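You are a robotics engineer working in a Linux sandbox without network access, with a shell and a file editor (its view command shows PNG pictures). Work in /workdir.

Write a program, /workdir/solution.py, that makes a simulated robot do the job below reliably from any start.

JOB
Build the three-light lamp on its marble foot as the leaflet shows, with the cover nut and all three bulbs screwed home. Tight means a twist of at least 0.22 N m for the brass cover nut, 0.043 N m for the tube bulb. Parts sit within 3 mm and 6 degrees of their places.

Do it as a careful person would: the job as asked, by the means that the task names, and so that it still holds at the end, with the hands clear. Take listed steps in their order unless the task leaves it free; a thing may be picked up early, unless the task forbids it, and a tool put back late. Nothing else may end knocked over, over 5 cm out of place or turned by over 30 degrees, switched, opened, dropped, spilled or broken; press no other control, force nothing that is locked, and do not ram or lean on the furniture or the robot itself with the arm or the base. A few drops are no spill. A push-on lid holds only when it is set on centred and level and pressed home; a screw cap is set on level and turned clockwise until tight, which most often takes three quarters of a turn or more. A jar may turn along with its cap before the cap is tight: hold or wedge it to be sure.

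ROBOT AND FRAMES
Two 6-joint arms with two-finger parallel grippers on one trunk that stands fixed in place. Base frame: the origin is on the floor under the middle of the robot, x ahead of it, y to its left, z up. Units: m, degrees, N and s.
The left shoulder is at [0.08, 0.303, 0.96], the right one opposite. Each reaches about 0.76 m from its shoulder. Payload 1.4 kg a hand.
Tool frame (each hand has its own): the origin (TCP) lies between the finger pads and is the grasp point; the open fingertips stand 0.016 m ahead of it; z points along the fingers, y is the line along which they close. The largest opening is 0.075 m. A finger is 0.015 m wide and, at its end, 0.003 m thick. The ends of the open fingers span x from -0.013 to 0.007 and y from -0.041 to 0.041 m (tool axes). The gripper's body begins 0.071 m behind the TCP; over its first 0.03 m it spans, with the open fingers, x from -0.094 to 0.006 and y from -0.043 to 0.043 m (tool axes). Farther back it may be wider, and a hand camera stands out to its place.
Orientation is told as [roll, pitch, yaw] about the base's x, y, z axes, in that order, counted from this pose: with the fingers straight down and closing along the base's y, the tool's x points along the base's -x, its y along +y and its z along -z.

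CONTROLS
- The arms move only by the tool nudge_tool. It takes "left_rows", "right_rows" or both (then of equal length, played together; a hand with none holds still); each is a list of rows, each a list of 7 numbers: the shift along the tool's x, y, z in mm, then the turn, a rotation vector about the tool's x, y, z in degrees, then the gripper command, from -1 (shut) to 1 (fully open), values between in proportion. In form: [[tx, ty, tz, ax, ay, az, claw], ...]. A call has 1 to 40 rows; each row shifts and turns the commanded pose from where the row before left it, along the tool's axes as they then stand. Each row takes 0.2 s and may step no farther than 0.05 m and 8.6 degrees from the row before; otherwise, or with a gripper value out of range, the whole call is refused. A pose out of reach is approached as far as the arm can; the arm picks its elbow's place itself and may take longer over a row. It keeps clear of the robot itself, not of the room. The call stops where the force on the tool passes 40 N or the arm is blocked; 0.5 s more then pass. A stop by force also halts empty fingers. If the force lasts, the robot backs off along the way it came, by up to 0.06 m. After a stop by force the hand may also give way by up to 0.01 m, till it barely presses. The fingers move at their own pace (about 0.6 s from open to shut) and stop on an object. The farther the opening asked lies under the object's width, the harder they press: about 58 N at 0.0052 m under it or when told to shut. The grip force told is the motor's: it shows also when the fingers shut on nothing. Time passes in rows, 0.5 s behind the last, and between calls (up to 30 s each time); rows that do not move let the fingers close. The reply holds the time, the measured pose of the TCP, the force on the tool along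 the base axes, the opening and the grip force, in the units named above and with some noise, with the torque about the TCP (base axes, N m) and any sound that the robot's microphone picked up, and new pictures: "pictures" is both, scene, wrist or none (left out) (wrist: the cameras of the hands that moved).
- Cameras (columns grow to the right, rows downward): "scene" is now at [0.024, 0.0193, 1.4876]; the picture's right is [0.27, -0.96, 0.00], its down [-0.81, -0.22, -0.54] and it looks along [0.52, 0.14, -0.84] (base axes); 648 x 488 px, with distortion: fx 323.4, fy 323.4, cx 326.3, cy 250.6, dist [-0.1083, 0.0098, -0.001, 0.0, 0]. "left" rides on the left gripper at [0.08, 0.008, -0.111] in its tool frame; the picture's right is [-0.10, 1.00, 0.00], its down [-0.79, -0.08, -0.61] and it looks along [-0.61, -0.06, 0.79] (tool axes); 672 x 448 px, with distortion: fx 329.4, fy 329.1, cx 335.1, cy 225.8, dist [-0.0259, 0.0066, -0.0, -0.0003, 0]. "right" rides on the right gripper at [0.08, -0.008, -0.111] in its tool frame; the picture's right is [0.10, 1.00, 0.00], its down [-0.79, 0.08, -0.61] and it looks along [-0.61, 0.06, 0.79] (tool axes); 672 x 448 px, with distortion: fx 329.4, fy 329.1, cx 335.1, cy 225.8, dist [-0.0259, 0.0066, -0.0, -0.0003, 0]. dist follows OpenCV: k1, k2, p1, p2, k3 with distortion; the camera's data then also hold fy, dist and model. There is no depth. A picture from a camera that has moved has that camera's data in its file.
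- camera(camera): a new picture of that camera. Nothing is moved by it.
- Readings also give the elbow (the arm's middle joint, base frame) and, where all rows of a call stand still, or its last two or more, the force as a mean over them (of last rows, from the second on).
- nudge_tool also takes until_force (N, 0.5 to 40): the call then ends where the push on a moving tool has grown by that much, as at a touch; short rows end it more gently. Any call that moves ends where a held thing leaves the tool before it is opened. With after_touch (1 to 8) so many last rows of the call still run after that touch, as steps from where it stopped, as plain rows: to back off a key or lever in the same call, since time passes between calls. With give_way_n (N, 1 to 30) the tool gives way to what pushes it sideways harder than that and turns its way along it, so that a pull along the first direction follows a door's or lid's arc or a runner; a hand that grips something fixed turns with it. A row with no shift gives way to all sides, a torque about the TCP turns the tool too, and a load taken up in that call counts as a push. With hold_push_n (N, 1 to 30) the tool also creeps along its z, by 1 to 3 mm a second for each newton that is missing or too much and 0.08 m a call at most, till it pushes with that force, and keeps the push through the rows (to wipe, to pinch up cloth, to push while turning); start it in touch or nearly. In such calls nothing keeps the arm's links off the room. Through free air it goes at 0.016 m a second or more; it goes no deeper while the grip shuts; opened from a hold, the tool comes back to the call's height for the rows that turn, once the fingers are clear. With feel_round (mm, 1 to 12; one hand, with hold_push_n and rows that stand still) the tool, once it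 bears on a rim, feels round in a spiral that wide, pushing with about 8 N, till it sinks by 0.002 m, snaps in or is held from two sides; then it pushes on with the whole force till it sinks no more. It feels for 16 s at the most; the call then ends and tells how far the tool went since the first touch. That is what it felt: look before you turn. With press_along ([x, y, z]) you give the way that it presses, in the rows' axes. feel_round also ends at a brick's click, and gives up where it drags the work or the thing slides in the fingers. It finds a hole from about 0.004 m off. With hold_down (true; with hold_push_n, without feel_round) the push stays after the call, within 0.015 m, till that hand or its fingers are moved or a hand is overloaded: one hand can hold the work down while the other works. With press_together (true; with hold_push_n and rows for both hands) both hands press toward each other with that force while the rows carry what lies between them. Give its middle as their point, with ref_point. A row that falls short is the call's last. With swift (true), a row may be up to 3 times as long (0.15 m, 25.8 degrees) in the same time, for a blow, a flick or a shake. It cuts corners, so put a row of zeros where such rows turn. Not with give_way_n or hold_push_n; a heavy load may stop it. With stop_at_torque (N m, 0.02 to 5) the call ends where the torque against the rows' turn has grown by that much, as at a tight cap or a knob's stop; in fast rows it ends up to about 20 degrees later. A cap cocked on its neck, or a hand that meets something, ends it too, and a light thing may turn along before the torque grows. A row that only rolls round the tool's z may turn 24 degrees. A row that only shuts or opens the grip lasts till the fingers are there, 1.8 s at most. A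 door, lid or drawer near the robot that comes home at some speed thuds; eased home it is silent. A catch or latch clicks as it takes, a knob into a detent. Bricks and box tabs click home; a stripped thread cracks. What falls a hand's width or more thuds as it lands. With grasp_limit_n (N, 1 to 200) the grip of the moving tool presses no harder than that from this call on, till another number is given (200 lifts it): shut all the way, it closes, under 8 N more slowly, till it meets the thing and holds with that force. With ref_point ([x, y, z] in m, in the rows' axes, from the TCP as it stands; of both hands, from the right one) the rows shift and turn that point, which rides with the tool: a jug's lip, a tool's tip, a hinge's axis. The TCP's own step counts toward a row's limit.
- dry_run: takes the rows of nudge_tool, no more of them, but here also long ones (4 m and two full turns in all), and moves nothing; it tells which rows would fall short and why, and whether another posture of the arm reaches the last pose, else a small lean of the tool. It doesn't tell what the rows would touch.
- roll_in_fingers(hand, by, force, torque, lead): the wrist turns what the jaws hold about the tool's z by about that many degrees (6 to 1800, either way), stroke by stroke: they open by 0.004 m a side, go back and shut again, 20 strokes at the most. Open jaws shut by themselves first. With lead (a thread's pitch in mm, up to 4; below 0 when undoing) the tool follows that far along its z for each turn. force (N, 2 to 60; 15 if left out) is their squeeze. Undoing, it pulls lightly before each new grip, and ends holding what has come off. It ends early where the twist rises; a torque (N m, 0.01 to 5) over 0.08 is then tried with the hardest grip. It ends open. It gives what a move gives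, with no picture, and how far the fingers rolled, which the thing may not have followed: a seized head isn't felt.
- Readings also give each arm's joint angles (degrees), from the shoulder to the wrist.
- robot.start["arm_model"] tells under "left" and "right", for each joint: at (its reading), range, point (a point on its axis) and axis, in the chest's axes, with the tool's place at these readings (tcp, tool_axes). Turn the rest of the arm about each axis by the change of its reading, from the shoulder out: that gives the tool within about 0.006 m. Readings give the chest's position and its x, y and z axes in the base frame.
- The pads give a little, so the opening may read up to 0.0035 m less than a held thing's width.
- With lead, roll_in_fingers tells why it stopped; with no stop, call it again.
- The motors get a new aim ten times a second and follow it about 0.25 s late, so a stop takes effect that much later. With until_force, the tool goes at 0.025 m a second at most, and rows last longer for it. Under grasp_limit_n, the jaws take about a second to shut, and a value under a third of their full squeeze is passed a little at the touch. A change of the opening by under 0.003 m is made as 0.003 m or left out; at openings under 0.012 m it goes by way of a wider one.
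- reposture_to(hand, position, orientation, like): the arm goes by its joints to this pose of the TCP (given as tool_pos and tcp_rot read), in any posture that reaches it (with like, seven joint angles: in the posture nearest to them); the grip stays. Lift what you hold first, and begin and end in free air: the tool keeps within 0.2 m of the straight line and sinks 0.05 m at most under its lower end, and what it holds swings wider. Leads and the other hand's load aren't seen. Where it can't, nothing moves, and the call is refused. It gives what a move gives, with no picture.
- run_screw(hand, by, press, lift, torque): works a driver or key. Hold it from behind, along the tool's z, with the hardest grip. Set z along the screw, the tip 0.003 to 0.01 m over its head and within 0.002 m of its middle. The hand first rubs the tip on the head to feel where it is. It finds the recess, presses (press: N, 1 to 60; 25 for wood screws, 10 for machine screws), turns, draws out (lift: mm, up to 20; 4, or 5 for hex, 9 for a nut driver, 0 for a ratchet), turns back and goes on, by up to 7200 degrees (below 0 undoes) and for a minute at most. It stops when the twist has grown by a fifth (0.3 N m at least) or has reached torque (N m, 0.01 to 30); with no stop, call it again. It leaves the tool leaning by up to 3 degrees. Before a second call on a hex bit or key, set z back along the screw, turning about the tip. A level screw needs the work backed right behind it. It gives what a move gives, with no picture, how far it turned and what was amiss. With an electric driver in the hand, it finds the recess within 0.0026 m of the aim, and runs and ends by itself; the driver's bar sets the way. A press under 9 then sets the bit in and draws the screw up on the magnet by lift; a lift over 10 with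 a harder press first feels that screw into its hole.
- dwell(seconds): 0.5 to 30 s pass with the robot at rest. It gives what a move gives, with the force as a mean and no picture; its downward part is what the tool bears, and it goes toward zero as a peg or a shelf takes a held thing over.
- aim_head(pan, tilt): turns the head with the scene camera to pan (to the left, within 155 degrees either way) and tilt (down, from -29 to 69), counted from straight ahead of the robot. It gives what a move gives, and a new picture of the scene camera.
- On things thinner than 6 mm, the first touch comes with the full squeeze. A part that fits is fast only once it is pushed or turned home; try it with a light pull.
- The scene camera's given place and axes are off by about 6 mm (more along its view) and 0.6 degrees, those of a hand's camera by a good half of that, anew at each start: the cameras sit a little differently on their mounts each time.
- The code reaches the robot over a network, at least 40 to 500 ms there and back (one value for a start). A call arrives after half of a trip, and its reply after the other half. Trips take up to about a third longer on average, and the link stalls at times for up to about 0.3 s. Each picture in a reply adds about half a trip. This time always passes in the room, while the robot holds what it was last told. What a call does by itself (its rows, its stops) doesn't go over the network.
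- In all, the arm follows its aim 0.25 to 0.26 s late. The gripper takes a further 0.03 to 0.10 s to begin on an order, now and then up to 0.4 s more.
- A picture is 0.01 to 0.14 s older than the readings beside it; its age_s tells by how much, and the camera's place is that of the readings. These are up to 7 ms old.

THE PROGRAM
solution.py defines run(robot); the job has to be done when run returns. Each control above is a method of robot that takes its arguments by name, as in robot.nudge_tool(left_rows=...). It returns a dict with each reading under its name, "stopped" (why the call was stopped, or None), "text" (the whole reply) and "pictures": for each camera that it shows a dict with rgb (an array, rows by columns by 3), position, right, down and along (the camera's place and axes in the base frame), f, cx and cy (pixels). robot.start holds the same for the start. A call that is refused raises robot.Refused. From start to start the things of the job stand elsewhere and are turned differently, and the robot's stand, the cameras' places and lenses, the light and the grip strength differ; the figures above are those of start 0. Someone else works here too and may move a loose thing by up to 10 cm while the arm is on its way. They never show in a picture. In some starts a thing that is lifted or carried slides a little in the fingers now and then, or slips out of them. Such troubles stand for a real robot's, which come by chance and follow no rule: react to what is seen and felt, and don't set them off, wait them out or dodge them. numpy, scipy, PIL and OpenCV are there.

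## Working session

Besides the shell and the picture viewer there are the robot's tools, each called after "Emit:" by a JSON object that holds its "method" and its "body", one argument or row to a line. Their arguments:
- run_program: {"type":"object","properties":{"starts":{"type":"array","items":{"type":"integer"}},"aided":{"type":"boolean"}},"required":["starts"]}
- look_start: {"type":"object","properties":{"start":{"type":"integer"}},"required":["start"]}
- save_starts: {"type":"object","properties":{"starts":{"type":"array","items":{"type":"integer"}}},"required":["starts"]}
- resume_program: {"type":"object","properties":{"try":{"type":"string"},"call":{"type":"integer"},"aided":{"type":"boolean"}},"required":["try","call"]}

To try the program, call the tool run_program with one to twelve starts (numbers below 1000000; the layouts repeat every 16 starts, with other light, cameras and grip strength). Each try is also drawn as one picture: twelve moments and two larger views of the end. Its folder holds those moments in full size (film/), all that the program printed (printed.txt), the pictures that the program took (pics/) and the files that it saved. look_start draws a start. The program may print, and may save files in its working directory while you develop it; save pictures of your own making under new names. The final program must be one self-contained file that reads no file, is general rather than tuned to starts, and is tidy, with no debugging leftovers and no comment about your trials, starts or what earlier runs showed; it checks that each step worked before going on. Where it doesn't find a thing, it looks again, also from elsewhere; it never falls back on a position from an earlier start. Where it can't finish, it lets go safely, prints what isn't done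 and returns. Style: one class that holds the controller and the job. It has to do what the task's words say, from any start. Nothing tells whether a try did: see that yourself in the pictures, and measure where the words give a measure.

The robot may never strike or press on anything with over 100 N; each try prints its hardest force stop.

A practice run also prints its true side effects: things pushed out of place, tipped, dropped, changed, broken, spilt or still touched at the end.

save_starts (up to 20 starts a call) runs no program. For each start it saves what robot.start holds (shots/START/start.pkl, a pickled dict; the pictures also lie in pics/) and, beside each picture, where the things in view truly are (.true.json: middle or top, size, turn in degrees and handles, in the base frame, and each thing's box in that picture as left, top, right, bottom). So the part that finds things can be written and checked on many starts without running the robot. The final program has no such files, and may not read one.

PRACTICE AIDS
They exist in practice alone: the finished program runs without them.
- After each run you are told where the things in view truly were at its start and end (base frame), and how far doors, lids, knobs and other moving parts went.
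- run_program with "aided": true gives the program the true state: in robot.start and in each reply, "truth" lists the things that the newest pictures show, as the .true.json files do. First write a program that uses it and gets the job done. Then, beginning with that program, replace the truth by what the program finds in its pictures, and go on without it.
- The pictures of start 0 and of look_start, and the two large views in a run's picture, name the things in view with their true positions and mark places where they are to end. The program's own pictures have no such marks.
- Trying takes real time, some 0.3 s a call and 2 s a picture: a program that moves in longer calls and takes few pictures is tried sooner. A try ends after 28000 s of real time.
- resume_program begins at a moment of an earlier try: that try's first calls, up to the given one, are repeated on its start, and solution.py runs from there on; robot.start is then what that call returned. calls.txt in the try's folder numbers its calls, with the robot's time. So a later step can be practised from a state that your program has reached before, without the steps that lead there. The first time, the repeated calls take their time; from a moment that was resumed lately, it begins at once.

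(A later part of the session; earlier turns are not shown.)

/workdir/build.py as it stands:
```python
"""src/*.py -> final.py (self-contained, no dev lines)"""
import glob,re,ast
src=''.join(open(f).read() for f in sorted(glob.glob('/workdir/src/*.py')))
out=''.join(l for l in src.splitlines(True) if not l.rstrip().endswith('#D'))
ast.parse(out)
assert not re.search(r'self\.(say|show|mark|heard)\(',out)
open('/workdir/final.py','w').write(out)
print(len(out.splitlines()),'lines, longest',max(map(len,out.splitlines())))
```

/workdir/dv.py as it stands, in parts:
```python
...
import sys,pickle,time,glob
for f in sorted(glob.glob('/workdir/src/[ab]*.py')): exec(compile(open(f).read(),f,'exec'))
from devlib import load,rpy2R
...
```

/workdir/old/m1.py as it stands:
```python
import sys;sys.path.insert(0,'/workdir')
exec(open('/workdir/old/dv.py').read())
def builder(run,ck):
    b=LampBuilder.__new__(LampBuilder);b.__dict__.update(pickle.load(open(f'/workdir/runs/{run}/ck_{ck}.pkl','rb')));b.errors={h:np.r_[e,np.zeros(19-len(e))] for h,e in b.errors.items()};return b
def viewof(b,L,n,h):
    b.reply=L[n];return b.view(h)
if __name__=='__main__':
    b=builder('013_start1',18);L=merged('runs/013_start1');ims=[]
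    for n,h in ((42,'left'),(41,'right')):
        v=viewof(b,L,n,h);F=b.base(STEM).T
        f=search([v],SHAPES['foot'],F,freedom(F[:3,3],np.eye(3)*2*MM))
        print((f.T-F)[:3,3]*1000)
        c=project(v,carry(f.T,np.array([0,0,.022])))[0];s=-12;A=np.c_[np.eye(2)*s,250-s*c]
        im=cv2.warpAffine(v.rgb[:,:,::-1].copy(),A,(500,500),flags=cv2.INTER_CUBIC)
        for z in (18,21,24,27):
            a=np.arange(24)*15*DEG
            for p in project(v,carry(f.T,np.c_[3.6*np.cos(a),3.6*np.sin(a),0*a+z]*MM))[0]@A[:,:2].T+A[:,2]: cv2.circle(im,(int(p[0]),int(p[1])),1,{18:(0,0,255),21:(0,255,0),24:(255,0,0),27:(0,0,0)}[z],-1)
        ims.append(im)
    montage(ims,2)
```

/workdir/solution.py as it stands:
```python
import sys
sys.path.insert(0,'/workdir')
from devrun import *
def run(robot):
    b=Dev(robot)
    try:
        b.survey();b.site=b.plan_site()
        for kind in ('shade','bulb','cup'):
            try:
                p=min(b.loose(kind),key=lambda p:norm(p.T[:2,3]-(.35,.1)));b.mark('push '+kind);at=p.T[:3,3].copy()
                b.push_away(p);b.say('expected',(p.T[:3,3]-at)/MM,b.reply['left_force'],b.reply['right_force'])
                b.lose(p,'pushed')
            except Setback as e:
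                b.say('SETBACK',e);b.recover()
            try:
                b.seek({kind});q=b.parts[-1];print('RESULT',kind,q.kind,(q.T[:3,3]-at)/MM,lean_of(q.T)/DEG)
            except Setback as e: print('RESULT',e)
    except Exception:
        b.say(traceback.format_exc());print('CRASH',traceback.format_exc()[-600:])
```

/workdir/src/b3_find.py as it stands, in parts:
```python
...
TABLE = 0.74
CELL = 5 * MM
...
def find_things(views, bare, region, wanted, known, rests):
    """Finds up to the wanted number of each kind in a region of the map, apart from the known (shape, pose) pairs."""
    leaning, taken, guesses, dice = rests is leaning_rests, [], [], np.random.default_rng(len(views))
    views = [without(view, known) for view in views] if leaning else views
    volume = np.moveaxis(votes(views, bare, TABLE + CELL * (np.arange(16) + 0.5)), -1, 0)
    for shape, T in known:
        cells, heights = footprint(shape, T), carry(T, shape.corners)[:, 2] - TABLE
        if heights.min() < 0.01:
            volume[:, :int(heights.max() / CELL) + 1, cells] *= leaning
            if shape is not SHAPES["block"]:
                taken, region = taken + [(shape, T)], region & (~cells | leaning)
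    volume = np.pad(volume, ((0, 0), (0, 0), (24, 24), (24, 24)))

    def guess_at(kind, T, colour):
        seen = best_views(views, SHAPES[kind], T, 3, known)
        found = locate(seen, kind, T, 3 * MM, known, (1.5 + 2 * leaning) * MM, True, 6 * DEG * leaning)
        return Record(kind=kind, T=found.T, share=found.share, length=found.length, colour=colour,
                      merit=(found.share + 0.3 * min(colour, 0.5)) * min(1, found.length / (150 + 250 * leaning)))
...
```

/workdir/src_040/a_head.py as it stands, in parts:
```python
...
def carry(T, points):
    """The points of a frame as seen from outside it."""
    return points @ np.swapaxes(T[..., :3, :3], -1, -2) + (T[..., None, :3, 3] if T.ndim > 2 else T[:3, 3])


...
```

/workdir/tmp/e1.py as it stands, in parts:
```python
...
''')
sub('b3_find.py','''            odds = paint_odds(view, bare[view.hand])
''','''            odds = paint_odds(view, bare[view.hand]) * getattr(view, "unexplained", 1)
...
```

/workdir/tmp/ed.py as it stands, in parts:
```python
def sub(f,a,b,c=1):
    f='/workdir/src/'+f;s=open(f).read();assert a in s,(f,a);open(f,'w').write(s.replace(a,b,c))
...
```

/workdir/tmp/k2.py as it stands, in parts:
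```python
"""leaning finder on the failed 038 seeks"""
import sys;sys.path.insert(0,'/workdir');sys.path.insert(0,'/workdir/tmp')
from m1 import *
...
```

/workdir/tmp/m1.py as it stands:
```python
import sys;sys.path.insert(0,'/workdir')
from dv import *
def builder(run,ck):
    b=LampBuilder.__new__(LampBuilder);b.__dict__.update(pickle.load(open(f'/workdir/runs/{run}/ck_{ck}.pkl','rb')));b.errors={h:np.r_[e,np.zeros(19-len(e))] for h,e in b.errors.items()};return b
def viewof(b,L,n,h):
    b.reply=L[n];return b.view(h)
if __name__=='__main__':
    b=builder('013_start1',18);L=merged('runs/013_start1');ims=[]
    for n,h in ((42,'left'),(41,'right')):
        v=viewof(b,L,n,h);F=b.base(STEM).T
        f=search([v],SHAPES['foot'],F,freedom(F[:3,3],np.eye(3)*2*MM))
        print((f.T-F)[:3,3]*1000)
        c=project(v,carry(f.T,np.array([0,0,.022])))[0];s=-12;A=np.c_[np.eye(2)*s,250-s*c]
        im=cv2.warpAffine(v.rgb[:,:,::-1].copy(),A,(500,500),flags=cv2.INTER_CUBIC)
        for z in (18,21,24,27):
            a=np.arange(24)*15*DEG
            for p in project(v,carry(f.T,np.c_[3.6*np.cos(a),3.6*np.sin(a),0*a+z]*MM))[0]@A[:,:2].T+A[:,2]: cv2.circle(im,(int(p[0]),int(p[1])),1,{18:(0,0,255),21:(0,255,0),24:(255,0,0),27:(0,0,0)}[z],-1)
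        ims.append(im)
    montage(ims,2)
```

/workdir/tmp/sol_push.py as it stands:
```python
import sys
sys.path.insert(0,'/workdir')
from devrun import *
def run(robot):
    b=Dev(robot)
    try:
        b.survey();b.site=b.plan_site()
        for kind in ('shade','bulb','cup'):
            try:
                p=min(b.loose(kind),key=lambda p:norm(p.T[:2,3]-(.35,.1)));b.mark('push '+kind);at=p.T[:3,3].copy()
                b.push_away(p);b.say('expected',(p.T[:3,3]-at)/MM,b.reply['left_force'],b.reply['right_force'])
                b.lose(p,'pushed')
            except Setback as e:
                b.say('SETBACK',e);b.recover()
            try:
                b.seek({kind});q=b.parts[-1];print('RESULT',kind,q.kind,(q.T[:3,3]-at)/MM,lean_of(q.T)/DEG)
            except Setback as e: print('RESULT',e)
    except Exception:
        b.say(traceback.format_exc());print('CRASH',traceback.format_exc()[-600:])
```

```bash
cd /workdir && tail -5 tmp/k2.out | cut -c1-150 && mkdir -p old && sed 's#/workdir/src/#/workdir/src_040/#g' dv.py > old/dv.py && sed "s#from dv import \*#exec(open('/workdir/old/dv.py').read())#" tmp/m1.py > old/m1.py && sed "s#sys.path.insert(0,'/workdir/tmp')#sys.path.insert(0,'/workdir/old')#" tmp/k2.py > old/k2.py && (python old/k2.py kb 3,7,9,10,11 > tmp/k2a.out 2>&1 & python old/k2.py kc 13,16,18,19,20 > tmp/k2b.out 2>&1; wait) ; cat tmp/k2a.out tmp/k2b.out | cut -c1-150 | grep -v "all_rests \[\]"
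```

```text
      plan air 7.406261813747433 4 32
22 038_start9 shade missing {'shade': 1}
    all_rests [] 2 s [('shade', np.float32(0.29), 0.17, np.float32(0.38), 106), ('shade', np.float32(0.28), 0.18, np.float32(0.35), 0)]
    leaning_rests [('shade', 8)] 19 s [('shade', np.float32(0.79), 0.65, np.float32(0.45), 8), ('shade', np.float32(0.78), 0.65, np.float32(0.45), 6)]
    holds shade 8 True {'left': 0.0, 'right': 1.4}
3 038_start12 bulb missing {'bulb': 1}
    leaning_rests [] 66 s [('bulb', np.float32(0.36), 0.26, np.float32(0.32), 60), ('bulb', np.float32(0.34), 0.25, np.float32(0.32), 58)]
7 038_start2 sleeve missing {'sleeve': 1}
    leaning_rests [] 33 s [('sleeve', np.float32(0.43), 0.34, np.float32(0.29), 136), ('sleeve', np.float32(0.38), 0.29, np.float32(0.29), 145)]
9 038_start2 sleeve missing {'sleeve': 1}
    leaning_rests [] 42 s [('sleeve', np.float64(0.43), 0.39, np.float32(0.26), 58), ('sleeve', np.float64(0.43), 0.39, np.float32(0.26), 54)]
10 038_start3 bulb missing {'bulb': 1}
    leaning_rests [] 79 s [('bulb', np.float32(0.46), 0.36, np.float32(0.33), 133), ('bulb', np.float32(0.46), 0.36, np.float32(0.33), 130)]
11 038_start3 arm missing {'arm': 1}
    leaning_rests [] 44 s [('arm', np.float64(0.44), 0.46, np.float32(0.27), 145), ('arm', np.float64(0.44), 0.4, np.float32(0.27), 144)]
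13 038_start5 bulb missing {'bulb': 1}
    leaning_rests [] 78 s [('bulb', np.float64(0.42), 0.36, np.float32(0.3), 91), ('bulb', np.float64(0.42), 0.36, np.float32(0.3), 90)]
16 038_start6 sleeve missing {'sleeve': 1}
    leaning_rests [] 37 s [('sleeve', np.float32(0.47), 0.37, np.float32(0.35), 137), ('sleeve', np.float32(0.46), 0.35, np.float32(0.35), 138)]
18 038_start9 arm missing {'arm': 1}
    leaning_rests [] 66 s [('arm', np.float32(0.43), 0.39, np.float32(0.13), 121), ('arm', np.float32(0.43), 0.39, np.float32(0.13), 124)]
19 038_start9 column missing {'column': 1, 'sleeve': 1}
    all_rests [('column', 94)] 11 s [('sleeve', np.float32(0.41), 0.36, np.float32(0.19), 0), ('sleeve', np.float32(0.24), 0.18, np.float32(0.21), 0)]
    leaning_rests [('column', 94), ('sleeve', 2)] 47 s [('sleeve', np.float32(0.55), 0.45, np.float32(0.33), 2), ('sleeve', np.float32(0.55), 0.45, np
    holds column 94 True {'left': 3.4, 'right': 8.7}
      plan air 11.440459396689288 3 15
    holds sleeve 2 True {'left': 0.8, 'right': 2.2}
20 038_start9 arm missing {'arm': 1, 'cup': 1, 'bulb': 1}
    all_rests [('bulb', 90)] 24 s [('arm', np.float32(0.51), 0.38, np.float32(0.42), 96), ('arm', np.float32(0.32), 0.25, np.float32(0.22), 96)]
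    leaning_rests [('bulb', 90), ('arm', 86)] 87 s [('cup', np.float32(0.55), 0.5, np.float32(0.15), 2), ('cup', np.float32(0.55), 0.5, np.float32(0.1
    holds bulb 90 True {'left': 0.5, 'right': 2.2}
    holds arm 86 True {'left': 0.2, 'right': 0.2}
      plan air 7.878498797801624 4 21
```

```bash
cd /workdir && python - <<'EOF'
import sys;sys.path.insert(0,'/workdir/tmp')
from ed import *
sub('b3_find.py','''            volume[:, :int(heights.max() / CELL) + 1, cells] *= leaning
''','''            volume[:, :int(min(heights.max(), 2.5 * (carry(T, shape.centre)[2] - TABLE)) / CELL) + 1, cells] = 0
''')
EOF
(python tmp/k2.py kb 19,16,2,0 > tmp/k2a.out 2>&1 & (python tmp/k4.py 040_start118 135 138; python tmp/k2.py kc 9,15) > tmp/k2b.out 2>&1; wait) ; cat tmp/k2a.out tmp/k2b.out | cut -c1-150 | grep -v "all_rests \[\]"; diff solution.py tmp/sol_push.py && echo same
```

```text
19 038_start9 column missing {'column': 1, 'sleeve': 1}
    all_rests [('column', 94)] 13 s [('sleeve', np.float32(0.42), 0.36, np.float32(0.22), 0), ('sleeve', np.float32(0.22), 0.14, np.float32(0.26), 82)
    leaning_rests [('column', 94)] 40 s [('sleeve', np.float32(0.4), 0.34, np.float32(0.22), 84), ('sleeve', np.float32(0.4), 0.33, np.float32(0.22), 
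    holds column 94 True {'left': 0.1, 'right': 0.1}
      plan air 5.728676875616013 1 40
16 038_start6 sleeve missing {'sleeve': 1}
    leaning_rests [] 40 s [('sleeve', np.float32(0.53), 0.42, np.float32(0.35), 131), ('sleeve', np.float32(0.48), 0.37, np.float32(0.35), 131)]
2 038_start12 sleeve missing {'sleeve': 1}
    leaning_rests [('sleeve', 55)] 47 s [('sleeve', np.float32(0.57), 0.48, np.float32(0.28), 55), ('sleeve', np.float32(0.54), 0.46, np.float32(0.28)
    holds sleeve 55 True {'left': 0.2}
      plan direct 0.19127130065562065 0 0
0 038_start0 cup missing {'cup': 1}
    leaning_rests [('cup', 32)] 47 s [('cup', np.float32(0.79), 0.67, np.float32(0.39), 32), ('cup', np.float32(0.79), 0.67, np.float32(0.39), 32)]
    holds cup 32 True {'left': 1.9}
      plan direct inf 0 0
missing {'arm': 1, 'sleeve': 1}
    all_rests [('sleeve', 0)] 20 s [('arm', np.float32(0.21), 0.15, np.float32(0.19), 0), ('arm', np.float32(0.17), 0.12, np.float32(0.19), 0)]
    leaning_rests [('sleeve', 0), ('arm', 20)] 82 s [('arm', np.float32(0.61), 0.51, np.float32(0.32), 20), ('arm', np.float32(0.6), 0.51, np.float32(
    holds sleeve [0.34 0.15 0.74] 0 True {'left': 0.3, 'right': 0.5}
    holds arm [0.38 0.02 0.77] 20 True {'left': 0.7, 'right': 0.5}
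9 038_start2 sleeve missing {'sleeve': 1}
    leaning_rests [] 45 s [('sleeve', np.float32(0.5), 0.42, np.float32(0.25), 17), ('sleeve', np.float32(0.49), 0.42, np.float32(0.25), 16)]
15 038_start6 shade missing {'cup': 1, 'shade': 1}
    leaning_rests [('shade', 10), ('cup', 1)] 88 s [('cup', np.float32(0.7), 0.6, np.float32(0.36), 1), ('cup', np.float32(0.69), 0.58, np.float32(0.3
    holds shade 10 True {'left': 0.0}
    holds cup 1 True {'left': 0.6}
same
```

```bash
cd /workdir && python - <<'EOF'
import sys;sys.path.insert(0,'/workdir/tmp')
from ed import *
sub('b3_find.py','''            volume[:, :int(min(heights.max(), 2.5 * (carry(T, shape.centre)[2] - TABLE)) / CELL) + 1, cells] = 0
''','''            volume[:, :int(heights.max() / CELL) + 1, cells] *= leaning
''')
EOF
python build.py
```

```text
2209 lines, longest 138
```

Emit:
{"method": "run_program", "body": {
  "starts": [3,9]
}}

```text
start 3: the program ran to its end; ended at 193 s after 43 calls; force stops 0; side effects: none; picture: runs/041_start3/film.png
truly, at the start (base frame, m): marble lamp foot middle [0.423, 0.057, 0.799], turned -178.0 degrees; turned red column middle [0.368, -0.149, 0.769], turned -87.0 degrees; brass arm hub middle [0.281, -0.143, 0.751], turned -58.0 degrees; black lamp arm middle [0.283, -0.294, 0.78], turned -84.0 degrees; brass drip cup middle [0.342, 0.189, 0.745], turned 166.0 degrees; cream candle sleeve middle [0.302, 0.095, 0.765], turned 65.0 degrees; indigo candle shade middle [0.311, 0.53, 0.775], turned 48.0 degrees; black lamp arm middle [0.324, -0.06, 0.78], turned 167.0 degrees; brass drip cup middle [0.236, 0.205, 0.745], turned 160.0 degrees; cream candle sleeve middle [0.301, 0.356, 0.765], turned 84.0 degrees; indigo candle shade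 middle [0.454, 0.496, 0.775], turned 87.0 degrees; black lamp arm middle [0.437, -0.387, 0.78], turned -79.0 degrees; brass drip cup middle [0.426, 0.191, 0.745], turned -84.0 degrees; cream candle sleeve middle [0.307, 0.257, 0.765], turned -6.0 degrees; indigo candle shade middle [0.491, 0.341, 0.775], turned -82.0 degrees; brass cover nut middle [0.469, -0.117, 0.761], turned 167.0 degrees
truly, at the end (base frame, m): marble lamp foot middle [0.423, 0.057, 0.799], turned -178.0 degrees; turned red column middle [0.368, -0.149, 0.769], turned -87.0 degrees; brass arm hub middle [0.281, -0.143, 0.751], turned -58.0 degrees; black lamp arm middle [0.283, -0.294, 0.78], turned -84.0 degrees; brass drip cup middle [0.382, 0.236, 0.745], turned 167.0 degrees; cream candle sleeve middle [0.302, 0.095, 0.765], turned 65.0 degrees; indigo candle shade middle [0.311, 0.53, 0.775], turned 48.0 degrees; black lamp arm middle [0.324, -0.06, 0.78], turned 167.0 degrees; brass drip cup middle [0.236, 0.205, 0.745], turned 160.0 degrees; cream candle sleeve middle [0.301, 0.356, 0.765], turned 84.0 degrees; indigo candle shade middle [0.454, 0.496, 0.775], turned 87.0 degrees; black lamp arm middle [0.437, -0.387, 0.78], turned -79.0 degrees; brass drip cup middle [0.426, 0.191, 0.745], turned -84.0 degrees; cream candle sleeve middle [0.307, 0.257, 0.765], turned -6.0 degrees; indigo candle shade middle [0.473, 0.288, 0.775], turned -80.0 degrees; brass cover nut middle [0.469, -0.117, 0.761], turned 167.0 degrees
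RESULT shade shade [-19.2 -54.8  -0.4] 0.0
RESULT bulb bulb [  0.1 -28.9  -0.5] 89.99999999999999
RESULT cup cup [40.1 46.9  0.1] 0.0

start 9: the program ran to its end; ended at 177 s after 43 calls; force stops 0; side effects: none; picture: runs/041_start9/film.png
truly, at the start (base frame, m): marble lamp foot middle [0.497, 0.104, 0.799], turned -90.0 degrees; turned red column middle [0.328, 0.063, 0.769], turned 130.0 degrees; brass arm hub middle [0.32, -0.152, 0.751], turned -145.0 degrees; black lamp arm middle [0.282, -0.322, 0.78], turned -114.0 degrees; brass drip cup middle [0.4, 0.326, 0.745], turned 133.0 degrees; cream candle sleeve middle [0.324, 0.302, 0.765], turned -112.0 degrees; indigo candle shade middle [0.357, 0.557, 0.775], turned -4.0 degrees; black lamp arm middle [0.478, -0.124, 0.78], turned -73.0 degrees; brass drip cup middle [0.468, 0.235, 0.745], turned -59.0 degrees; cream candle sleeve middle [0.353, 0.427, 0.765], turned -158.0 degrees; indigo candle shade middle [0.525, 0.485, 0.775], turned -73.0 degrees; black lamp arm middle [0.558, -0.112, 0.78], turned 100.0 degrees; brass drip cup middle [0.555, 0.223, 0.745], turned -84.0 degrees; cream candle sleeve middle [0.374, 0.136, 0.765], turned 99.0 degrees; indigo candle shade middle [0.534, 0.344, 0.775], turned -83.0 degrees; brass cover nut middle [0.332, -0.027, 0.761], turned -158.0 degrees
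truly, at the end (base frame, m): marble lamp foot middle [0.497, 0.104, 0.799], turned -90.0 degrees; turned red column middle [0.328, 0.063, 0.769], turned 130.0 degrees; brass arm hub middle [0.32, -0.152, 0.751], turned -145.0 degrees; black lamp arm middle [0.282, -0.322, 0.78], turned -114.0 degrees; brass drip cup middle [0.4, 0.326, 0.745], turned 133.0 degrees; cream candle sleeve middle [0.324, 0.302, 0.765], turned -112.0 degrees; indigo candle shade middle [0.357, 0.557, 0.775], turned -4.0 degrees; black lamp arm middle [0.478, -0.124, 0.78], turned -73.0 degrees; brass drip cup middle [0.405, 0.224, 0.745], turned -59.0 degrees; cream candle sleeve middle [0.353, 0.427, 0.765], turned -158.0 degrees; indigo candle shade middle [0.525, 0.485, 0.775], turned -73.0 degrees; black lamp arm middle [0.558, -0.112, 0.78], turned 100.0 degrees; brass drip cup middle [0.555, 0.223, 0.745], turned -84.0 degrees; cream candle sleeve middle [0.374, 0.136, 0.765], turned 99.0 degrees; indigo candle shade middle [0.5, 0.382, 0.775], turned -89.0 degrees; brass cover nut middle [0.332, -0.027, 0.761], turned -158.0 degrees
RESULT shade shade [-33.3  37.1   1.1] 0.0
RESULT bulb bulb [ 35.9 -23.   -1.7] 89.99999999999999
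RESULT cup cup [-63.2 -10.9   0.5] 0.0
```

```bash
cd /workdir && python build.py && cp final.py solution.py && cp -r src src_042 && python -c "
import time;t=time.time();import solution;print('import ok',round(time.time()-t,1))" && grep -n "open(\|pickle\|#D\|sys\." solution.py
```

```text
2209 lines, longest 138
import ok 0.9
```

Emit:
{"method": "run_program", "body": {
  "starts": [128,129,130,131,132,133,134,135,136,139]
}}

```text
start 128: the program ran to its end; ended at 1882 s after 706 calls; force stops 0; side effects: none; picture: runs/042_start128/film.png
truly, at the start (base frame, m): marble lamp foot middle [0.459, 0.216, 0.799], turned 2.0 degrees; turned red column middle [0.319, -0.221, 0.769], turned 145.0 degrees; brass arm hub middle [0.356, 0.088, 0.751], turned 32.0 degrees; black lamp arm middle [0.411, -0.098, 0.78], turned -129.0 degrees; brass drip cup middle [0.338, 0.5, 0.745], turned -7.0 degrees; cream candle sleeve middle [0.291, 0.326, 0.765], turned -117.0 degrees; indigo candle shade middle [0.32, 0.6, 0.775], turned -90.0 degrees; black lamp arm middle [0.506, 0.033, 0.78], turned -4.0 degrees; brass drip cup middle [0.379, 0.349, 0.745], turned 33.0 degrees; indigo candle shade middle [0.472, 0.597, 0.775], turned -110.0 degrees; black lamp arm middle [0.239, 0.117, 0.78], turned -114.0 degrees; brass drip cup middle [0.497, 0.362, 0.745], turned -64.0 degrees; cream candle sleeve middle [0.328, 0.245, 0.765], turned 114.0 degrees; indigo candle shade middle [0.476, 0.466, 0.775], turned -92.0 degrees; brass cover nut middle [0.304, -0.052, 0.761], turned 99.0 degrees; tube bulb middle [0.431, -0.22, 0.752], turned -115.0 degrees
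truly, at the end (base frame, m): marble lamp foot middle [0.345, -0.022, 0.799], turned 12.0 degrees; turned red column middle [0.345, -0.022, 0.793], turned 156.0 degrees; brass arm hub middle [0.345, -0.022, 0.833], turned 99.0 degrees; black lamp arm middle [0.308, 0.024, 0.87], turned 129.0 degrees; brass drip cup middle [0.439, -0.006, 0.861], turned -69.0 degrees; cream candle sleeve middle [0.438, -0.006, 0.884], turned 143.0 degrees; indigo candle shade middle [0.287, 0.051, 0.928], turned -151.0 degrees; black lamp arm middle [0.404, -0.012, 0.87], turned 10.0 degrees; indigo candle shade middle [0.311, -0.112, 0.928], turned 168.0 degrees; black lamp arm middle [0.324, -0.078, 0.87], turned -112.0 degrees; brass drip cup middle [0.311, -0.111, 0.861], turned -147.0 degrees; cream candle sleeve middle [0.311, -0.111, 0.884], turned 12.0 degrees; indigo candle shade middle [0.438, -0.006, 0.928], turned -142.0 degrees; brass cover nut middle [0.345, -0.022, 0.866], turned -69.0 degrees; tube bulb middle [0.438, -0.005, 0.925], turned -89.0 degrees; tube bulb middle [0.311, -0.11, 0.925], turned -92.0 degrees
Setback: the bulb lies otherwise than was thought.
Setback: the bulb lies otherwise than was thought.
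The lamp is built.

start 129: the program ran to its end; ended at 1789 s after 653 calls; force stops 0; side effects: none; picture: runs/042_start129/film.png
truly, at the start (base frame, m): marble lamp foot middle [0.383, 0.036, 0.799], turned -89.0 degrees; turned red column middle [0.468, -0.108, 0.769], turned -114.0 degrees; brass arm hub middle [0.38, -0.143, 0.751], turned 23.0 degrees; black lamp arm middle [0.27, -0.296, 0.78], turned -90.0 degrees; brass drip cup middle [0.281, 0.19, 0.745], turned -69.0 degrees; cream candle sleeve middle [0.262, 0.09, 0.765], turned -103.0 degrees; indigo candle shade middle [0.25, 0.501, 0.775], turned 17.0 degrees; black lamp arm middle [0.269, -0.203, 0.78], turned 179.0 degrees; brass drip cup middle [0.367, 0.188, 0.745], turned 44.0 degrees; cream candle sleeve middle [0.236, 0.276, 0.765], turned -125.0 degrees; indigo candle shade middle [0.392, 0.45, 0.775], turned -98.0 degrees; black lamp arm middle [0.396, -0.342, 0.78], turned -84.0 degrees; brass drip cup middle [0.47, 0.154, 0.745], turned -84.0 degrees; cream candle sleeve middle [0.315, 0.292, 0.765], turned -63.0 degrees; indigo candle shade middle [0.422, 0.303, 0.775], turned -86.0 degrees; brass cover nut middle [0.249, -0.001, 0.761], turned -11.0 degrees
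truly, at the end (base frame, m): marble lamp foot middle [0.382, 0.036, 0.799], turned -90.0 degrees; turned red column middle [0.382, 0.036, 0.793], turned -84.0 degrees; brass arm hub middle [0.382, 0.036, 0.833], turned -30.0 degrees; black lamp arm middle [0.351, -0.015, 0.87], turned -122.0 degrees; brass drip cup middle [0.477, 0.033, 0.861], turned -42.0 degrees; cream candle sleeve middle [0.332, -0.045, 0.884], turned 135.0 degrees; indigo candle shade middle [0.332, -0.046, 0.928], turned -39.0 degrees; black lamp arm middle [0.353, 0.088, 0.87], turned 118.0 degrees; brass drip cup middle [0.332, -0.045, 0.861], turned 54.0 degrees; indigo candle shade middle [0.476, 0.033, 0.928], turned -131.0 degrees; black lamp arm middle [0.442, 0.034, 0.87], turned -2.0 degrees; cream candle sleeve middle [0.476, 0.033, 0.884], turned -178.0 degrees; indigo candle shade middle [0.337, 0.118, 0.928], turned -119.0 degrees; brass cover nut middle [0.382, 0.036, 0.866], turned -27.0 degrees; tube bulb middle [0.477, 0.033, 0.925], turned -96.0 degrees; tube bulb middle [0.332, -0.045, 0.925], turned -31.0 degrees
Setback: the shade isn't where it was.
The lamp is built.

start 130: the program ran to its end; ended at 1728 s after 677 calls; force stops 0; side effects: none; picture: runs/042_start130/film.png
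truly, at the start (base frame, m): marble lamp foot middle [0.48, 0.18, 0.799], turned -90.0 degrees; turned red column middle [0.403, 0.033, 0.769], turned 48.0 degrees; brass arm hub middle [0.319, 0.047, 0.751], turned 5.0 degrees; black lamp arm middle [0.427, -0.183, 0.78], turned 45.0 degrees; brass drip cup middle [0.354, 0.13, 0.745], turned 54.0 degrees; cream candle sleeve middle [0.362, 0.4, 0.765], turned 45.0 degrees; indigo candle shade middle [0.36, 0.648, 0.775], turned 109.0 degrees; black lamp arm middle [0.304, -0.108, 0.78], turned -80.0 degrees; brass drip cup middle [0.437, 0.335, 0.745], turned 19.0 degrees; cream candle sleeve middle [0.348, 0.33, 0.765], turned -10.0 degrees; indigo candle shade middle [0.521, 0.606, 0.775], turned 148.0 degrees; black lamp arm middle [0.513, -0.138, 0.78], turned 86.0 degrees; brass drip cup middle [0.526, 0.302, 0.745], turned -121.0 degrees; cream candle sleeve middle [0.314, 0.266, 0.765], turned 154.0 degrees; indigo candle shade middle [0.542, 0.417, 0.775], turned -94.0 degrees; brass cover nut middle [0.375, -0.072, 0.761], turned 2.0 degrees
truly, at the end (base frame, m): marble lamp foot middle [0.364, 0.02, 0.799], turned -71.0 degrees; turned red column middle [0.364, 0.02, 0.793], turned 64.0 degrees; brass arm hub middle [0.364, 0.02, 0.833], turned -131.0 degrees; brass drip cup middle [0.346, -0.073, 0.861], turned 73.0 degrees; indigo candle shade middle [0.455, 0.051, 0.928], turned 76.0 degrees; black lamp arm middle [0.421, 0.04, 0.87], turned 20.0 degrees; indigo candle shade middle [0.346, -0.073, 0.928], turned 76.0 degrees; black lamp arm middle [0.353, -0.039, 0.87], turned -101.0 degrees; cream candle sleeve middle [0.346, -0.073, 0.884], turned 54.0 degrees; indigo candle shade middle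 [0.292, 0.079, 0.928], turned -134.0 degrees; brass cover nut middle [0.364, 0.02, 0.866], turned 30.0 degrees; tube bulb middle [0.346, -0.073, 0.925], turned -30.0 degrees; tube bulb middle [0.454, 0.051, 0.925], turned -122.0 degrees; tube bulb middle [0.291, 0.08, 0.925], turned 124.0 degrees; three-hole bulb holder middle [0.575, -0.165, 0.75], turned -90.0 degrees
The lamp is built.

start 131: the program ran to its end; ended at 1754 s after 668 calls; force stops 0; side effects: none; picture: runs/042_start131/film.png
truly, at the start (base frame, m): marble lamp foot middle [0.423, 0.057, 0.799], turned -178.0 degrees; turned red column middle [0.368, -0.149, 0.769], turned -87.0 degrees; brass arm hub middle [0.281, -0.143, 0.751], turned -58.0 degrees; black lamp arm middle [0.283, -0.294, 0.78], turned -84.0 degrees; brass drip cup middle [0.342, 0.189, 0.745], turned 166.0 degrees; cream candle sleeve middle [0.302, 0.095, 0.765], turned 65.0 degrees; indigo candle shade middle [0.311, 0.53, 0.775], turned 48.0 degrees; black lamp arm middle [0.324, -0.06, 0.78], turned 167.0 degrees; brass drip cup middle [0.236, 0.205, 0.745], turned 160.0 degrees; cream candle sleeve middle [0.301, 0.356, 0.765], turned 84.0 degrees; indigo candle shade middle [0.454, 0.496, 0.775], turned 87.0 degrees; black lamp arm middle [0.437, -0.387, 0.78], turned -79.0 degrees; brass drip cup middle [0.426, 0.191, 0.745], turned -84.0 degrees; cream candle sleeve middle [0.307, 0.257, 0.765], turned -6.0 degrees; indigo candle shade middle [0.491, 0.341, 0.775], turned -82.0 degrees; brass cover nut middle [0.469, -0.117, 0.761], turned 167.0 degrees
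truly, at the end (base frame, m): marble lamp foot middle [0.346, -0.013, 0.799], turned -151.0 degrees; turned red column middle [0.346, -0.013, 0.793], turned -58.0 degrees; brass arm hub middle [0.346, -0.013, 0.833], turned -121.0 degrees; black lamp arm middle [0.344, -0.073, 0.87], turned -92.0 degrees; cream candle sleeve middle [0.343, -0.108, 0.884], turned 145.0 degrees; indigo candle shade middle [0.43, 0.033, 0.928], turned 26.0 degrees; black lamp arm middle [0.398, 0.016, 0.87], turned 30.0 degrees; brass drip cup middle [0.343, -0.107, 0.861], turned 62.0 degrees; indigo candle shade middle [0.344, -0.109, 0.928], turned 25.0 degrees; indigo candle shade middle [0.266, 0.036, 0.928], turned -122.0 degrees; brass cover nut middle [0.346, -0.013, 0.866], turned 179.0 degrees; tube bulb middle [0.429, 0.034, 0.925], turned 54.0 degrees; tube bulb middle [0.266, 0.036, 0.925], turned -30.0 degrees; tube bulb middle [0.343, -0.108, 0.925], turned -48.0 degrees; purple silk panel middle [0.37, 0.641, 0.801], turned 0.0 degrees; three-hole bulb holder middle [0.525, -0.315, 0.75], turned -90.0 degrees
Setback: the cup isn't where it was.
The lamp is built.

start 132: the program ran to its end; ended at 1664 s after 648 calls; force stops 0; side effects: none; picture: runs/042_start132/film.png
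truly, at the start (base frame, m): marble lamp foot middle [0.446, 0.015, 0.799], turned -10.0 degrees; turned red column middle [0.475, -0.136, 0.769], turned -84.0 degrees; brass arm hub middle [0.375, -0.153, 0.751], turned 60.0 degrees; black lamp arm middle [0.297, 0.009, 0.78], turned -172.0 degrees; brass drip cup middle [0.312, 0.188, 0.745], turned -137.0 degrees; cream candle sleeve middle [0.283, 0.083, 0.765], turned -71.0 degrees; indigo candle shade middle [0.325, 0.519, 0.775], turned -19.0 degrees; black lamp arm middle [0.296, -0.281, 0.78], turned -19.0 degrees; brass drip cup middle [0.363, 0.356, 0.745], turned 44.0 degrees; cream candle sleeve middle [0.269, 0.307, 0.765], turned 59.0 degrees; indigo candle shade middle [0.473, 0.498, 0.775], turned 161.0 degrees; black lamp arm middle [0.421, -0.276, 0.78], turned 90.0 degrees; brass drip cup middle [0.397, 0.166, 0.745], turned -103.0 degrees; cream candle sleeve middle [0.455, 0.235, 0.765], turned -94.0 degrees; indigo candle shade middle [0.488, 0.345, 0.775], turned -95.0 degrees; brass cover nut middle [0.258, -0.197, 0.761], turned 137.0 degrees
truly, at the end (base frame, m): marble lamp foot middle [0.343, -0.021, 0.799], turned 78.0 degrees; turned red column middle [0.343, -0.021, 0.793], turned 7.0 degrees; brass arm hub middle [0.343, -0.021, 0.833], turned 60.0 degrees; black lamp arm middle [0.345, 0.039, 0.87], turned 87.0 degrees; brass drip cup middle [0.424, -0.069, 0.861], turned -166.0 degrees; cream candle sleeve middle [0.424, -0.07, 0.884], turned 71.0 degrees; indigo candle shade middle [0.424, -0.071, 0.928], turned -62.0 degrees; black lamp arm middle [0.395, -0.051, 0.87], turned -31.0 degrees; brass drip cup middle [0.26, -0.066, 0.861], turned -81.0 degrees; indigo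 candle shade middle [0.347, 0.073, 0.928], turned 100.0 degrees; black lamp arm middle [0.291, -0.05, 0.87], turned -152.0 degrees; indigo candle shade middle [0.261, -0.066, 0.928], turned 174.0 degrees; brass cover nut middle [0.343, -0.021, 0.866], turned 42.0 degrees; tube bulb middle [0.26, -0.066, 0.925], turned -100.0 degrees; tube bulb middle [0.347, 0.074, 0.925], turned -51.0 degrees; tube bulb middle [0.425, -0.069, 0.925], turned -164.0 degrees
Setback: the cup isn't where it was.
The lamp is built.

start 133: the program ran to its end; ended at 2197 s after 737 calls; force stops 0; side effects: none; picture: runs/042_start133/film.png
truly, at the start (base frame, m): marble lamp foot middle [0.466, 0.114, 0.799], turned 92.0 degrees; turned red column middle [0.249, 0.016, 0.769], turned -8.0 degrees; brass arm hub middle [0.377, -0.354, 0.751], turned 163.0 degrees; black lamp arm middle [0.312, -0.25, 0.78], turned -158.0 degrees; brass drip cup middle [0.377, 0.302, 0.745], turned -13.0 degrees; cream candle sleeve middle [0.348, 0.186, 0.765], turned 165.0 degrees; indigo candle shade middle [0.308, 0.566, 0.775], turned -32.0 degrees; black lamp arm middle [0.315, 0.021, 0.78], turned 94.0 degrees; brass drip cup middle [0.452, 0.586, 0.745], turned -77.0 degrees; cream candle sleeve middle [0.288, 0.319, 0.765], turned -92.0 degrees; indigo candle shade middle [0.477, 0.481, 0.775], turned -85.0 degrees; black lamp arm middle [0.393, -0.059, 0.78], turned 120.0 degrees; brass drip cup middle [0.48, 0.229, 0.745], turned -83.0 degrees; cream candle sleeve middle [0.255, 0.204, 0.765], turned 96.0 degrees; indigo candle shade middle [0.478, 0.342, 0.775], turned -86.0 degrees; brass cover nut middle [0.5, -0.101, 0.761], turned 12.0 degrees
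truly, at the end (base frame, m): marble lamp foot middle [0.356, -0.001, 0.799], turned 120.0 degrees; turned red column middle [0.356, -0.001, 0.793], turned 21.0 degrees; brass arm hub middle [0.355, -0.001, 0.833], turned -120.0 degrees; black lamp arm middle [0.355, -0.061, 0.87], turned -91.0 degrees; cream candle sleeve middle [0.354, -0.096, 0.884], turned -165.0 degrees; indigo candle shade middle [0.438, 0.045, 0.928], turned -64.0 degrees; brass drip cup middle [0.355, -0.096, 0.861], turned -165.0 degrees; cream candle sleeve middle [0.438, 0.045, 0.884], turned 137.0 degrees; indigo candle shade middle [0.355, -0.097, 0.928], turned -175.0 degrees; black lamp arm middle [0.407, 0.028, 0.87], turned 30.0 degrees; brass drip cup middle [0.438, 0.045, 0.861], turned -112.0 degrees; indigo candle shade middle [0.275, 0.047, 0.928], turned -168.0 degrees; brass cover nut middle [0.356, -0.001, 0.866], turned 20.0 degrees; tube bulb middle [0.354, -0.096, 0.925], turned -170.0 degrees; tube bulb middle [0.274, 0.047, 0.925], turned 124.0 degrees; tube bulb middle [0.438, 0.046, 0.925], turned 172.0 degrees
Setback: the bulb isn't where it was.
Setback: the bulb isn't where it was.
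Setback: the fingers met something beside the bulb.
Setback: the shade slipped out of the fingers.
Setback: the shade slipped out of the fingers.
The lamp is built.

start 134: the program ran to its end; ended at 1694 s after 674 calls; force stops 0; side effects: none; picture: runs/042_start134/film.png
truly, at the start (base frame, m): marble lamp foot middle [0.504, 0.19, 0.799], turned 74.0 degrees; turned red column middle [0.462, -0.143, 0.769], turned -97.0 degrees; brass arm hub middle [0.489, -0.005, 0.751], turned 86.0 degrees; black lamp arm middle [0.378, 0.046, 0.78], turned -157.0 degrees; brass drip cup middle [0.351, 0.515, 0.745], turned 156.0 degrees; cream candle sleeve middle [0.331, 0.397, 0.765], turned 177.0 degrees; indigo candle shade middle [0.391, 0.626, 0.775], turned 80.0 degrees; black lamp arm middle [0.324, -0.251, 0.78], turned 92.0 degrees; brass drip cup middle [0.434, 0.341, 0.745], turned -14.0 degrees; cream candle sleeve middle [0.345, 0.132, 0.765], turned 9.0 degrees; indigo candle shade middle [0.533, 0.65, 0.775], turned -48.0 degrees; black lamp arm middle [0.479, -0.22, 0.78], turned -157.0 degrees; brass drip cup middle [0.533, 0.348, 0.745], turned -103.0 degrees; cream candle sleeve middle [0.285, 0.262, 0.765], turned 126.0 degrees; indigo candle shade middle [0.528, 0.486, 0.775], turned -106.0 degrees; brass cover nut middle [0.336, -0.145, 0.761], turned -160.0 degrees
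truly, at the end (base frame, m): marble lamp foot middle [0.362, 0.011, 0.799], turned 84.0 degrees; turned red column middle [0.362, 0.011, 0.793], turned -88.0 degrees; brass arm hub middle [0.362, 0.011, 0.833], turned 98.0 degrees; black lamp arm middle [0.422, 0.018, 0.87], turned 6.0 degrees; brass drip cup middle [0.457, 0.021, 0.861], turned 122.0 degrees; cream candle sleeve middle [0.457, 0.021, 0.884], turned 92.0 degrees; indigo candle shade middle [0.458, 0.022, 0.928], turned 35.0 degrees; black lamp arm middle [0.327, 0.059, 0.87], turned 126.0 degrees; brass drip cup middle [0.325, -0.076, 0.861], turned -99.0 degrees; cream candle sleeve middle [0.324, -0.076, 0.884], turned 94.0 degrees; indigo candle shade middle [0.324, -0.077, 0.928], turned -162.0 degrees; black lamp arm middle [0.339, -0.044, 0.87], turned -114.0 degrees; indigo candle shade middle [0.306, 0.086, 0.928], turned -140.0 degrees; brass cover nut middle [0.362, 0.011, 0.866], turned -169.0 degrees; tube bulb middle [0.306, 0.087, 0.925], turned -118.0 degrees; tube bulb middle [0.457, 0.021, 0.925], turned -55.0 degrees
Setback: the bulb lies otherwise than was thought.
Setback: the bulb lies otherwise than was thought.
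The lamp is built.

start 135: the program ran to its end; ended at 1864 s after 728 calls; force stops 0; side effects: none; picture: runs/042_start135/film.png
truly, at the start (base frame, m): marble lamp foot middle [0.416, 0.023, 0.799], turned 4.0 degrees; turned red column middle [0.196, -0.156, 0.769], turned 97.0 degrees; brass arm hub middle [0.364, -0.155, 0.751], turned -97.0 degrees; black lamp arm middle [0.278, -0.267, 0.78], turned 16.0 degrees; brass drip cup middle [0.241, 0.283, 0.745], turned -87.0 degrees; cream candle sleeve middle [0.428, 0.158, 0.765], turned -87.0 degrees; indigo candle shade middle [0.246, 0.531, 0.775], turned 171.0 degrees; black lamp arm middle [0.264, 0.021, 0.78], turned 155.0 degrees; brass drip cup middle [0.354, 0.197, 0.745], turned -57.0 degrees; cream candle sleeve middle [0.248, 0.164, 0.765], turned 123.0 degrees; indigo candle shade middle [0.418, 0.55, 0.775], turned -133.0 degrees; black lamp arm middle [0.306, -0.372, 0.78], turned -178.0 degrees; brass drip cup middle [0.457, 0.249, 0.745], turned -75.0 degrees; cream candle sleeve middle [0.356, 0.274, 0.765], turned 30.0 degrees; indigo candle shade middle [0.388, 0.412, 0.775], turned -91.0 degrees; brass cover nut middle [0.273, -0.11, 0.761], turned 5.0 degrees
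truly, at the end (base frame, m): marble lamp foot middle [0.343, 0.032, 0.799], turned 134.0 degrees; turned red column middle [0.344, 0.032, 0.793], turned -150.0 degrees; brass arm hub middle [0.344, 0.032, 0.833], turned -39.0 degrees; black lamp arm middle [0.403, 0.023, 0.87], turned -8.0 degrees; brass drip cup middle [0.437, 0.019, 0.861], turned -35.0 degrees; indigo candle shade middle [0.437, 0.018, 0.928], turned 153.0 degrees; black lamp arm middle [0.321, 0.087, 0.87], turned 113.0 degrees; brass drip cup middle [0.284, -0.042, 0.861], turned -75.0 degrees; indigo candle shade middle [0.284, -0.043, 0.928], turned 157.0 degrees; black lamp arm middle [0.306, -0.015, 0.87], turned -129.0 degrees; cream candle sleeve middle [0.437, 0.018, 0.884], turned -40.0 degrees; indigo candle shade middle [0.307, 0.119, 0.928], turned -119.0 degrees; brass cover nut middle [0.343, 0.032, 0.866], turned 17.0 degrees; tube bulb middle [0.284, -0.042, 0.925], turned 169.0 degrees; tube bulb middle [0.307, 0.119, 0.925], turned 173.0 degrees; tube bulb middle [0.437, 0.019, 0.925], turned -76.0 degrees
Setback: the foot isn't where it was.
Setback: can't find foot.
The lamp is built.

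start 136: the program ran to its end; ended at 1672 s after 712 calls; force stops 0; side effects: none; picture: runs/042_start136/film.png
truly, at the start (base frame, m): marble lamp foot middle [0.568, 0.111, 0.799], turned 168.0 degrees; turned red column middle [0.482, -0.037, 0.769], turned -163.0 degrees; brass arm hub middle [0.368, -0.072, 0.751], turned 18.0 degrees; black lamp arm middle [0.391, -0.34, 0.78], turned 17.0 degrees; brass drip cup middle [0.435, 0.194, 0.745], turned 99.0 degrees; cream candle sleeve middle [0.393, 0.275, 0.765], turned -9.0 degrees; indigo candle shade middle [0.439, 0.547, 0.775], turned -91.0 degrees; black lamp arm middle [0.441, -0.174, 0.78], turned -30.0 degrees; brass drip cup middle [0.529, 0.245, 0.745], turned -94.0 degrees; cream candle sleeve middle [0.388, 0.365, 0.765], turned -103.0 degrees; indigo candle shade middle [0.589, 0.536, 0.775], turned -8.0 degrees; black lamp arm middle [0.54, -0.176, 0.78], turned -67.0 degrees; brass drip cup middle [0.604, 0.262, 0.745], turned -87.0 degrees; cream candle sleeve middle [0.491, 0.329, 0.765], turned -29.0 degrees; indigo candle shade middle [0.588, 0.374, 0.775], turned -99.0 degrees; brass cover nut middle [0.417, 0.067, 0.761], turned -151.0 degrees
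truly, at the end (base frame, m): marble lamp foot middle [0.413, 0.04, 0.799], turned 179.0 degrees; turned red column middle [0.413, 0.04, 0.793], turned -125.0 degrees; brass arm hub middle [0.413, 0.04, 0.833], turned -21.0 degrees; black lamp arm middle [0.374, 0.086, 0.87], turned 131.0 degrees; brass drip cup middle [0.378, -0.048, 0.861], turned 49.0 degrees; indigo candle shade middle [0.507, 0.057, 0.928], turned -130.0 degrees; black lamp arm middle [0.472, 0.05, 0.87], turned 10.0 degrees; brass drip cup middle [0.352, 0.112, 0.861], turned -125.0 degrees; cream candle sleeve middle [0.507, 0.056, 0.884], turned -134.0 degrees; indigo candle shade middle [0.353, 0.113, 0.928], turned -37.0 degrees; black lamp arm middle [0.391, -0.015, 0.87], turned -112.0 degrees; brass drip cup middle [0.507, 0.056, 0.861], turned -130.0 degrees; cream candle sleeve middle [0.378, -0.047, 0.884], turned -110.0 degrees; indigo candle shade middle [0.378, -0.048, 0.928], turned -160.0 degrees; brass cover nut middle [0.413, 0.04, 0.866], turned 8.0 degrees; tube bulb middle [0.506, 0.056, 0.925], turned -133.0 degrees
Setback: the sleeve isn't where it was.
Setback: the bulb lies otherwise than was thought.
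The lamp is built.

start 139: the program ran to its end; ended at 1903 s after 719 calls; force stops 0; side effects: none; picture: runs/042_start139/film.png
truly, at the start (base frame, m): marble lamp foot middle [0.48, -0.02, 0.799], turned -90.0 degrees; turned red column middle [0.556, -0.18, 0.769], turned 3.0 degrees; brass arm hub middle [0.32, -0.276, 0.751], turned 28.0 degrees; black lamp arm middle [0.34, -0.411, 0.78], turned -88.0 degrees; brass drip cup middle [0.447, 0.104, 0.745], turned 74.0 degrees; cream candle sleeve middle [0.362, -0.057, 0.765], turned -102.0 degrees; indigo candle shade middle [0.355, 0.411, 0.775], turned 171.0 degrees; black lamp arm middle [0.46, -0.367, 0.78], turned 9.0 degrees; brass drip cup middle [0.526, 0.125, 0.745], turned 5.0 degrees; cream candle sleeve middle [0.409, 0.208, 0.765], turned 44.0 degrees; indigo candle shade middle [0.502, 0.413, 0.775], turned 138.0 degrees; black lamp arm middle [0.539, -0.12, 0.78], turned 3.0 degrees; brass drip cup middle [0.348, 0.037, 0.745], turned -10.0 degrees; cream candle sleeve middle [0.324, 0.249, 0.765], turned -3.0 degrees; indigo candle shade middle [0.532, 0.249, 0.775], turned -98.0 degrees; brass cover nut middle [0.452, -0.232, 0.761], turned 38.0 degrees
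truly, at the end (base frame, m): marble lamp foot middle [0.366, 0.002, 0.799], turned 10.0 degrees; turned red column middle [0.366, 0.002, 0.793], turned -9.0 degrees; brass arm hub middle [0.366, 0.002, 0.833], turned -50.0 degrees; black lamp arm middle [0.422, -0.018, 0.87], turned -19.0 degrees; cream candle sleeve middle [0.455, -0.03, 0.884], turned 118.0 degrees; indigo candle shade middle [0.349, 0.094, 0.928], turned 130.0 degrees; black lamp arm middle [0.355, 0.061, 0.87], turned 101.0 degrees; brass drip cup middle [0.455, -0.03, 0.861], turned -14.0 degrees; cream candle sleeve middle [0.293, -0.059, 0.884], turned -36.0 degrees; indigo candle shade middle [0.455, -0.031, 0.928], turned 78.0 degrees; black lamp arm middle [0.32, -0.036, 0.87], turned -140.0 degrees; brass drip cup middle [0.293, -0.059, 0.861], turned 27.0 degrees; indigo candle shade middle [0.294, -0.059, 0.928], turned -178.0 degrees; brass cover nut middle [0.366, 0.002, 0.866], turned 115.0 degrees; tube bulb middle [0.348, 0.095, 0.925], turned -92.0 degrees; tube bulb middle [0.455, -0.03, 0.925], turned -40.0 degrees
Setback: the cup isn't where it was.
The lamp is built.
```

```bash
cd /workdir && cp solution.py tmp/solution_042.py && ls runs/042_start128 runs/042_start128/film && python - <<'EOF'
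from PIL import Image
import glob
im=Image.open('runs/042_start128/film.png');print(im.size)
for f in sorted(glob.glob('runs/042_start128/film/*'))[-3:]: print(f,Image.open(f).size)
EOF
grep -n -i "torque" runs/042_start128/calls.txt | head -5 | cut -c1-260; tail -3 runs/042_start128/calls.txt | cut -c1-200
```

```text
runs/042_start128:
calls.txt
film
film.png
pics
printed.txt
solution.py

runs/042_start128/film:
00_0s.png
01_79s.png
02_120s.png
03_199s.png
04_311s.png
05_434s.png
06_674s.png
07_886s.png
08_1099s.png
09_1359s.png
10_1588s.png
11_1882s.png
(1280, 1000)
runs/042_start128/film/09_1359s.png (640, 400)
runs/042_start128/film/10_1588s.png (640, 400)
runs/042_start128/film/11_1882s.png (640, 400)
704 1871.8 s camera
705 1876.8 s nudge_tool
706 1881.5 s nudge_tool
```

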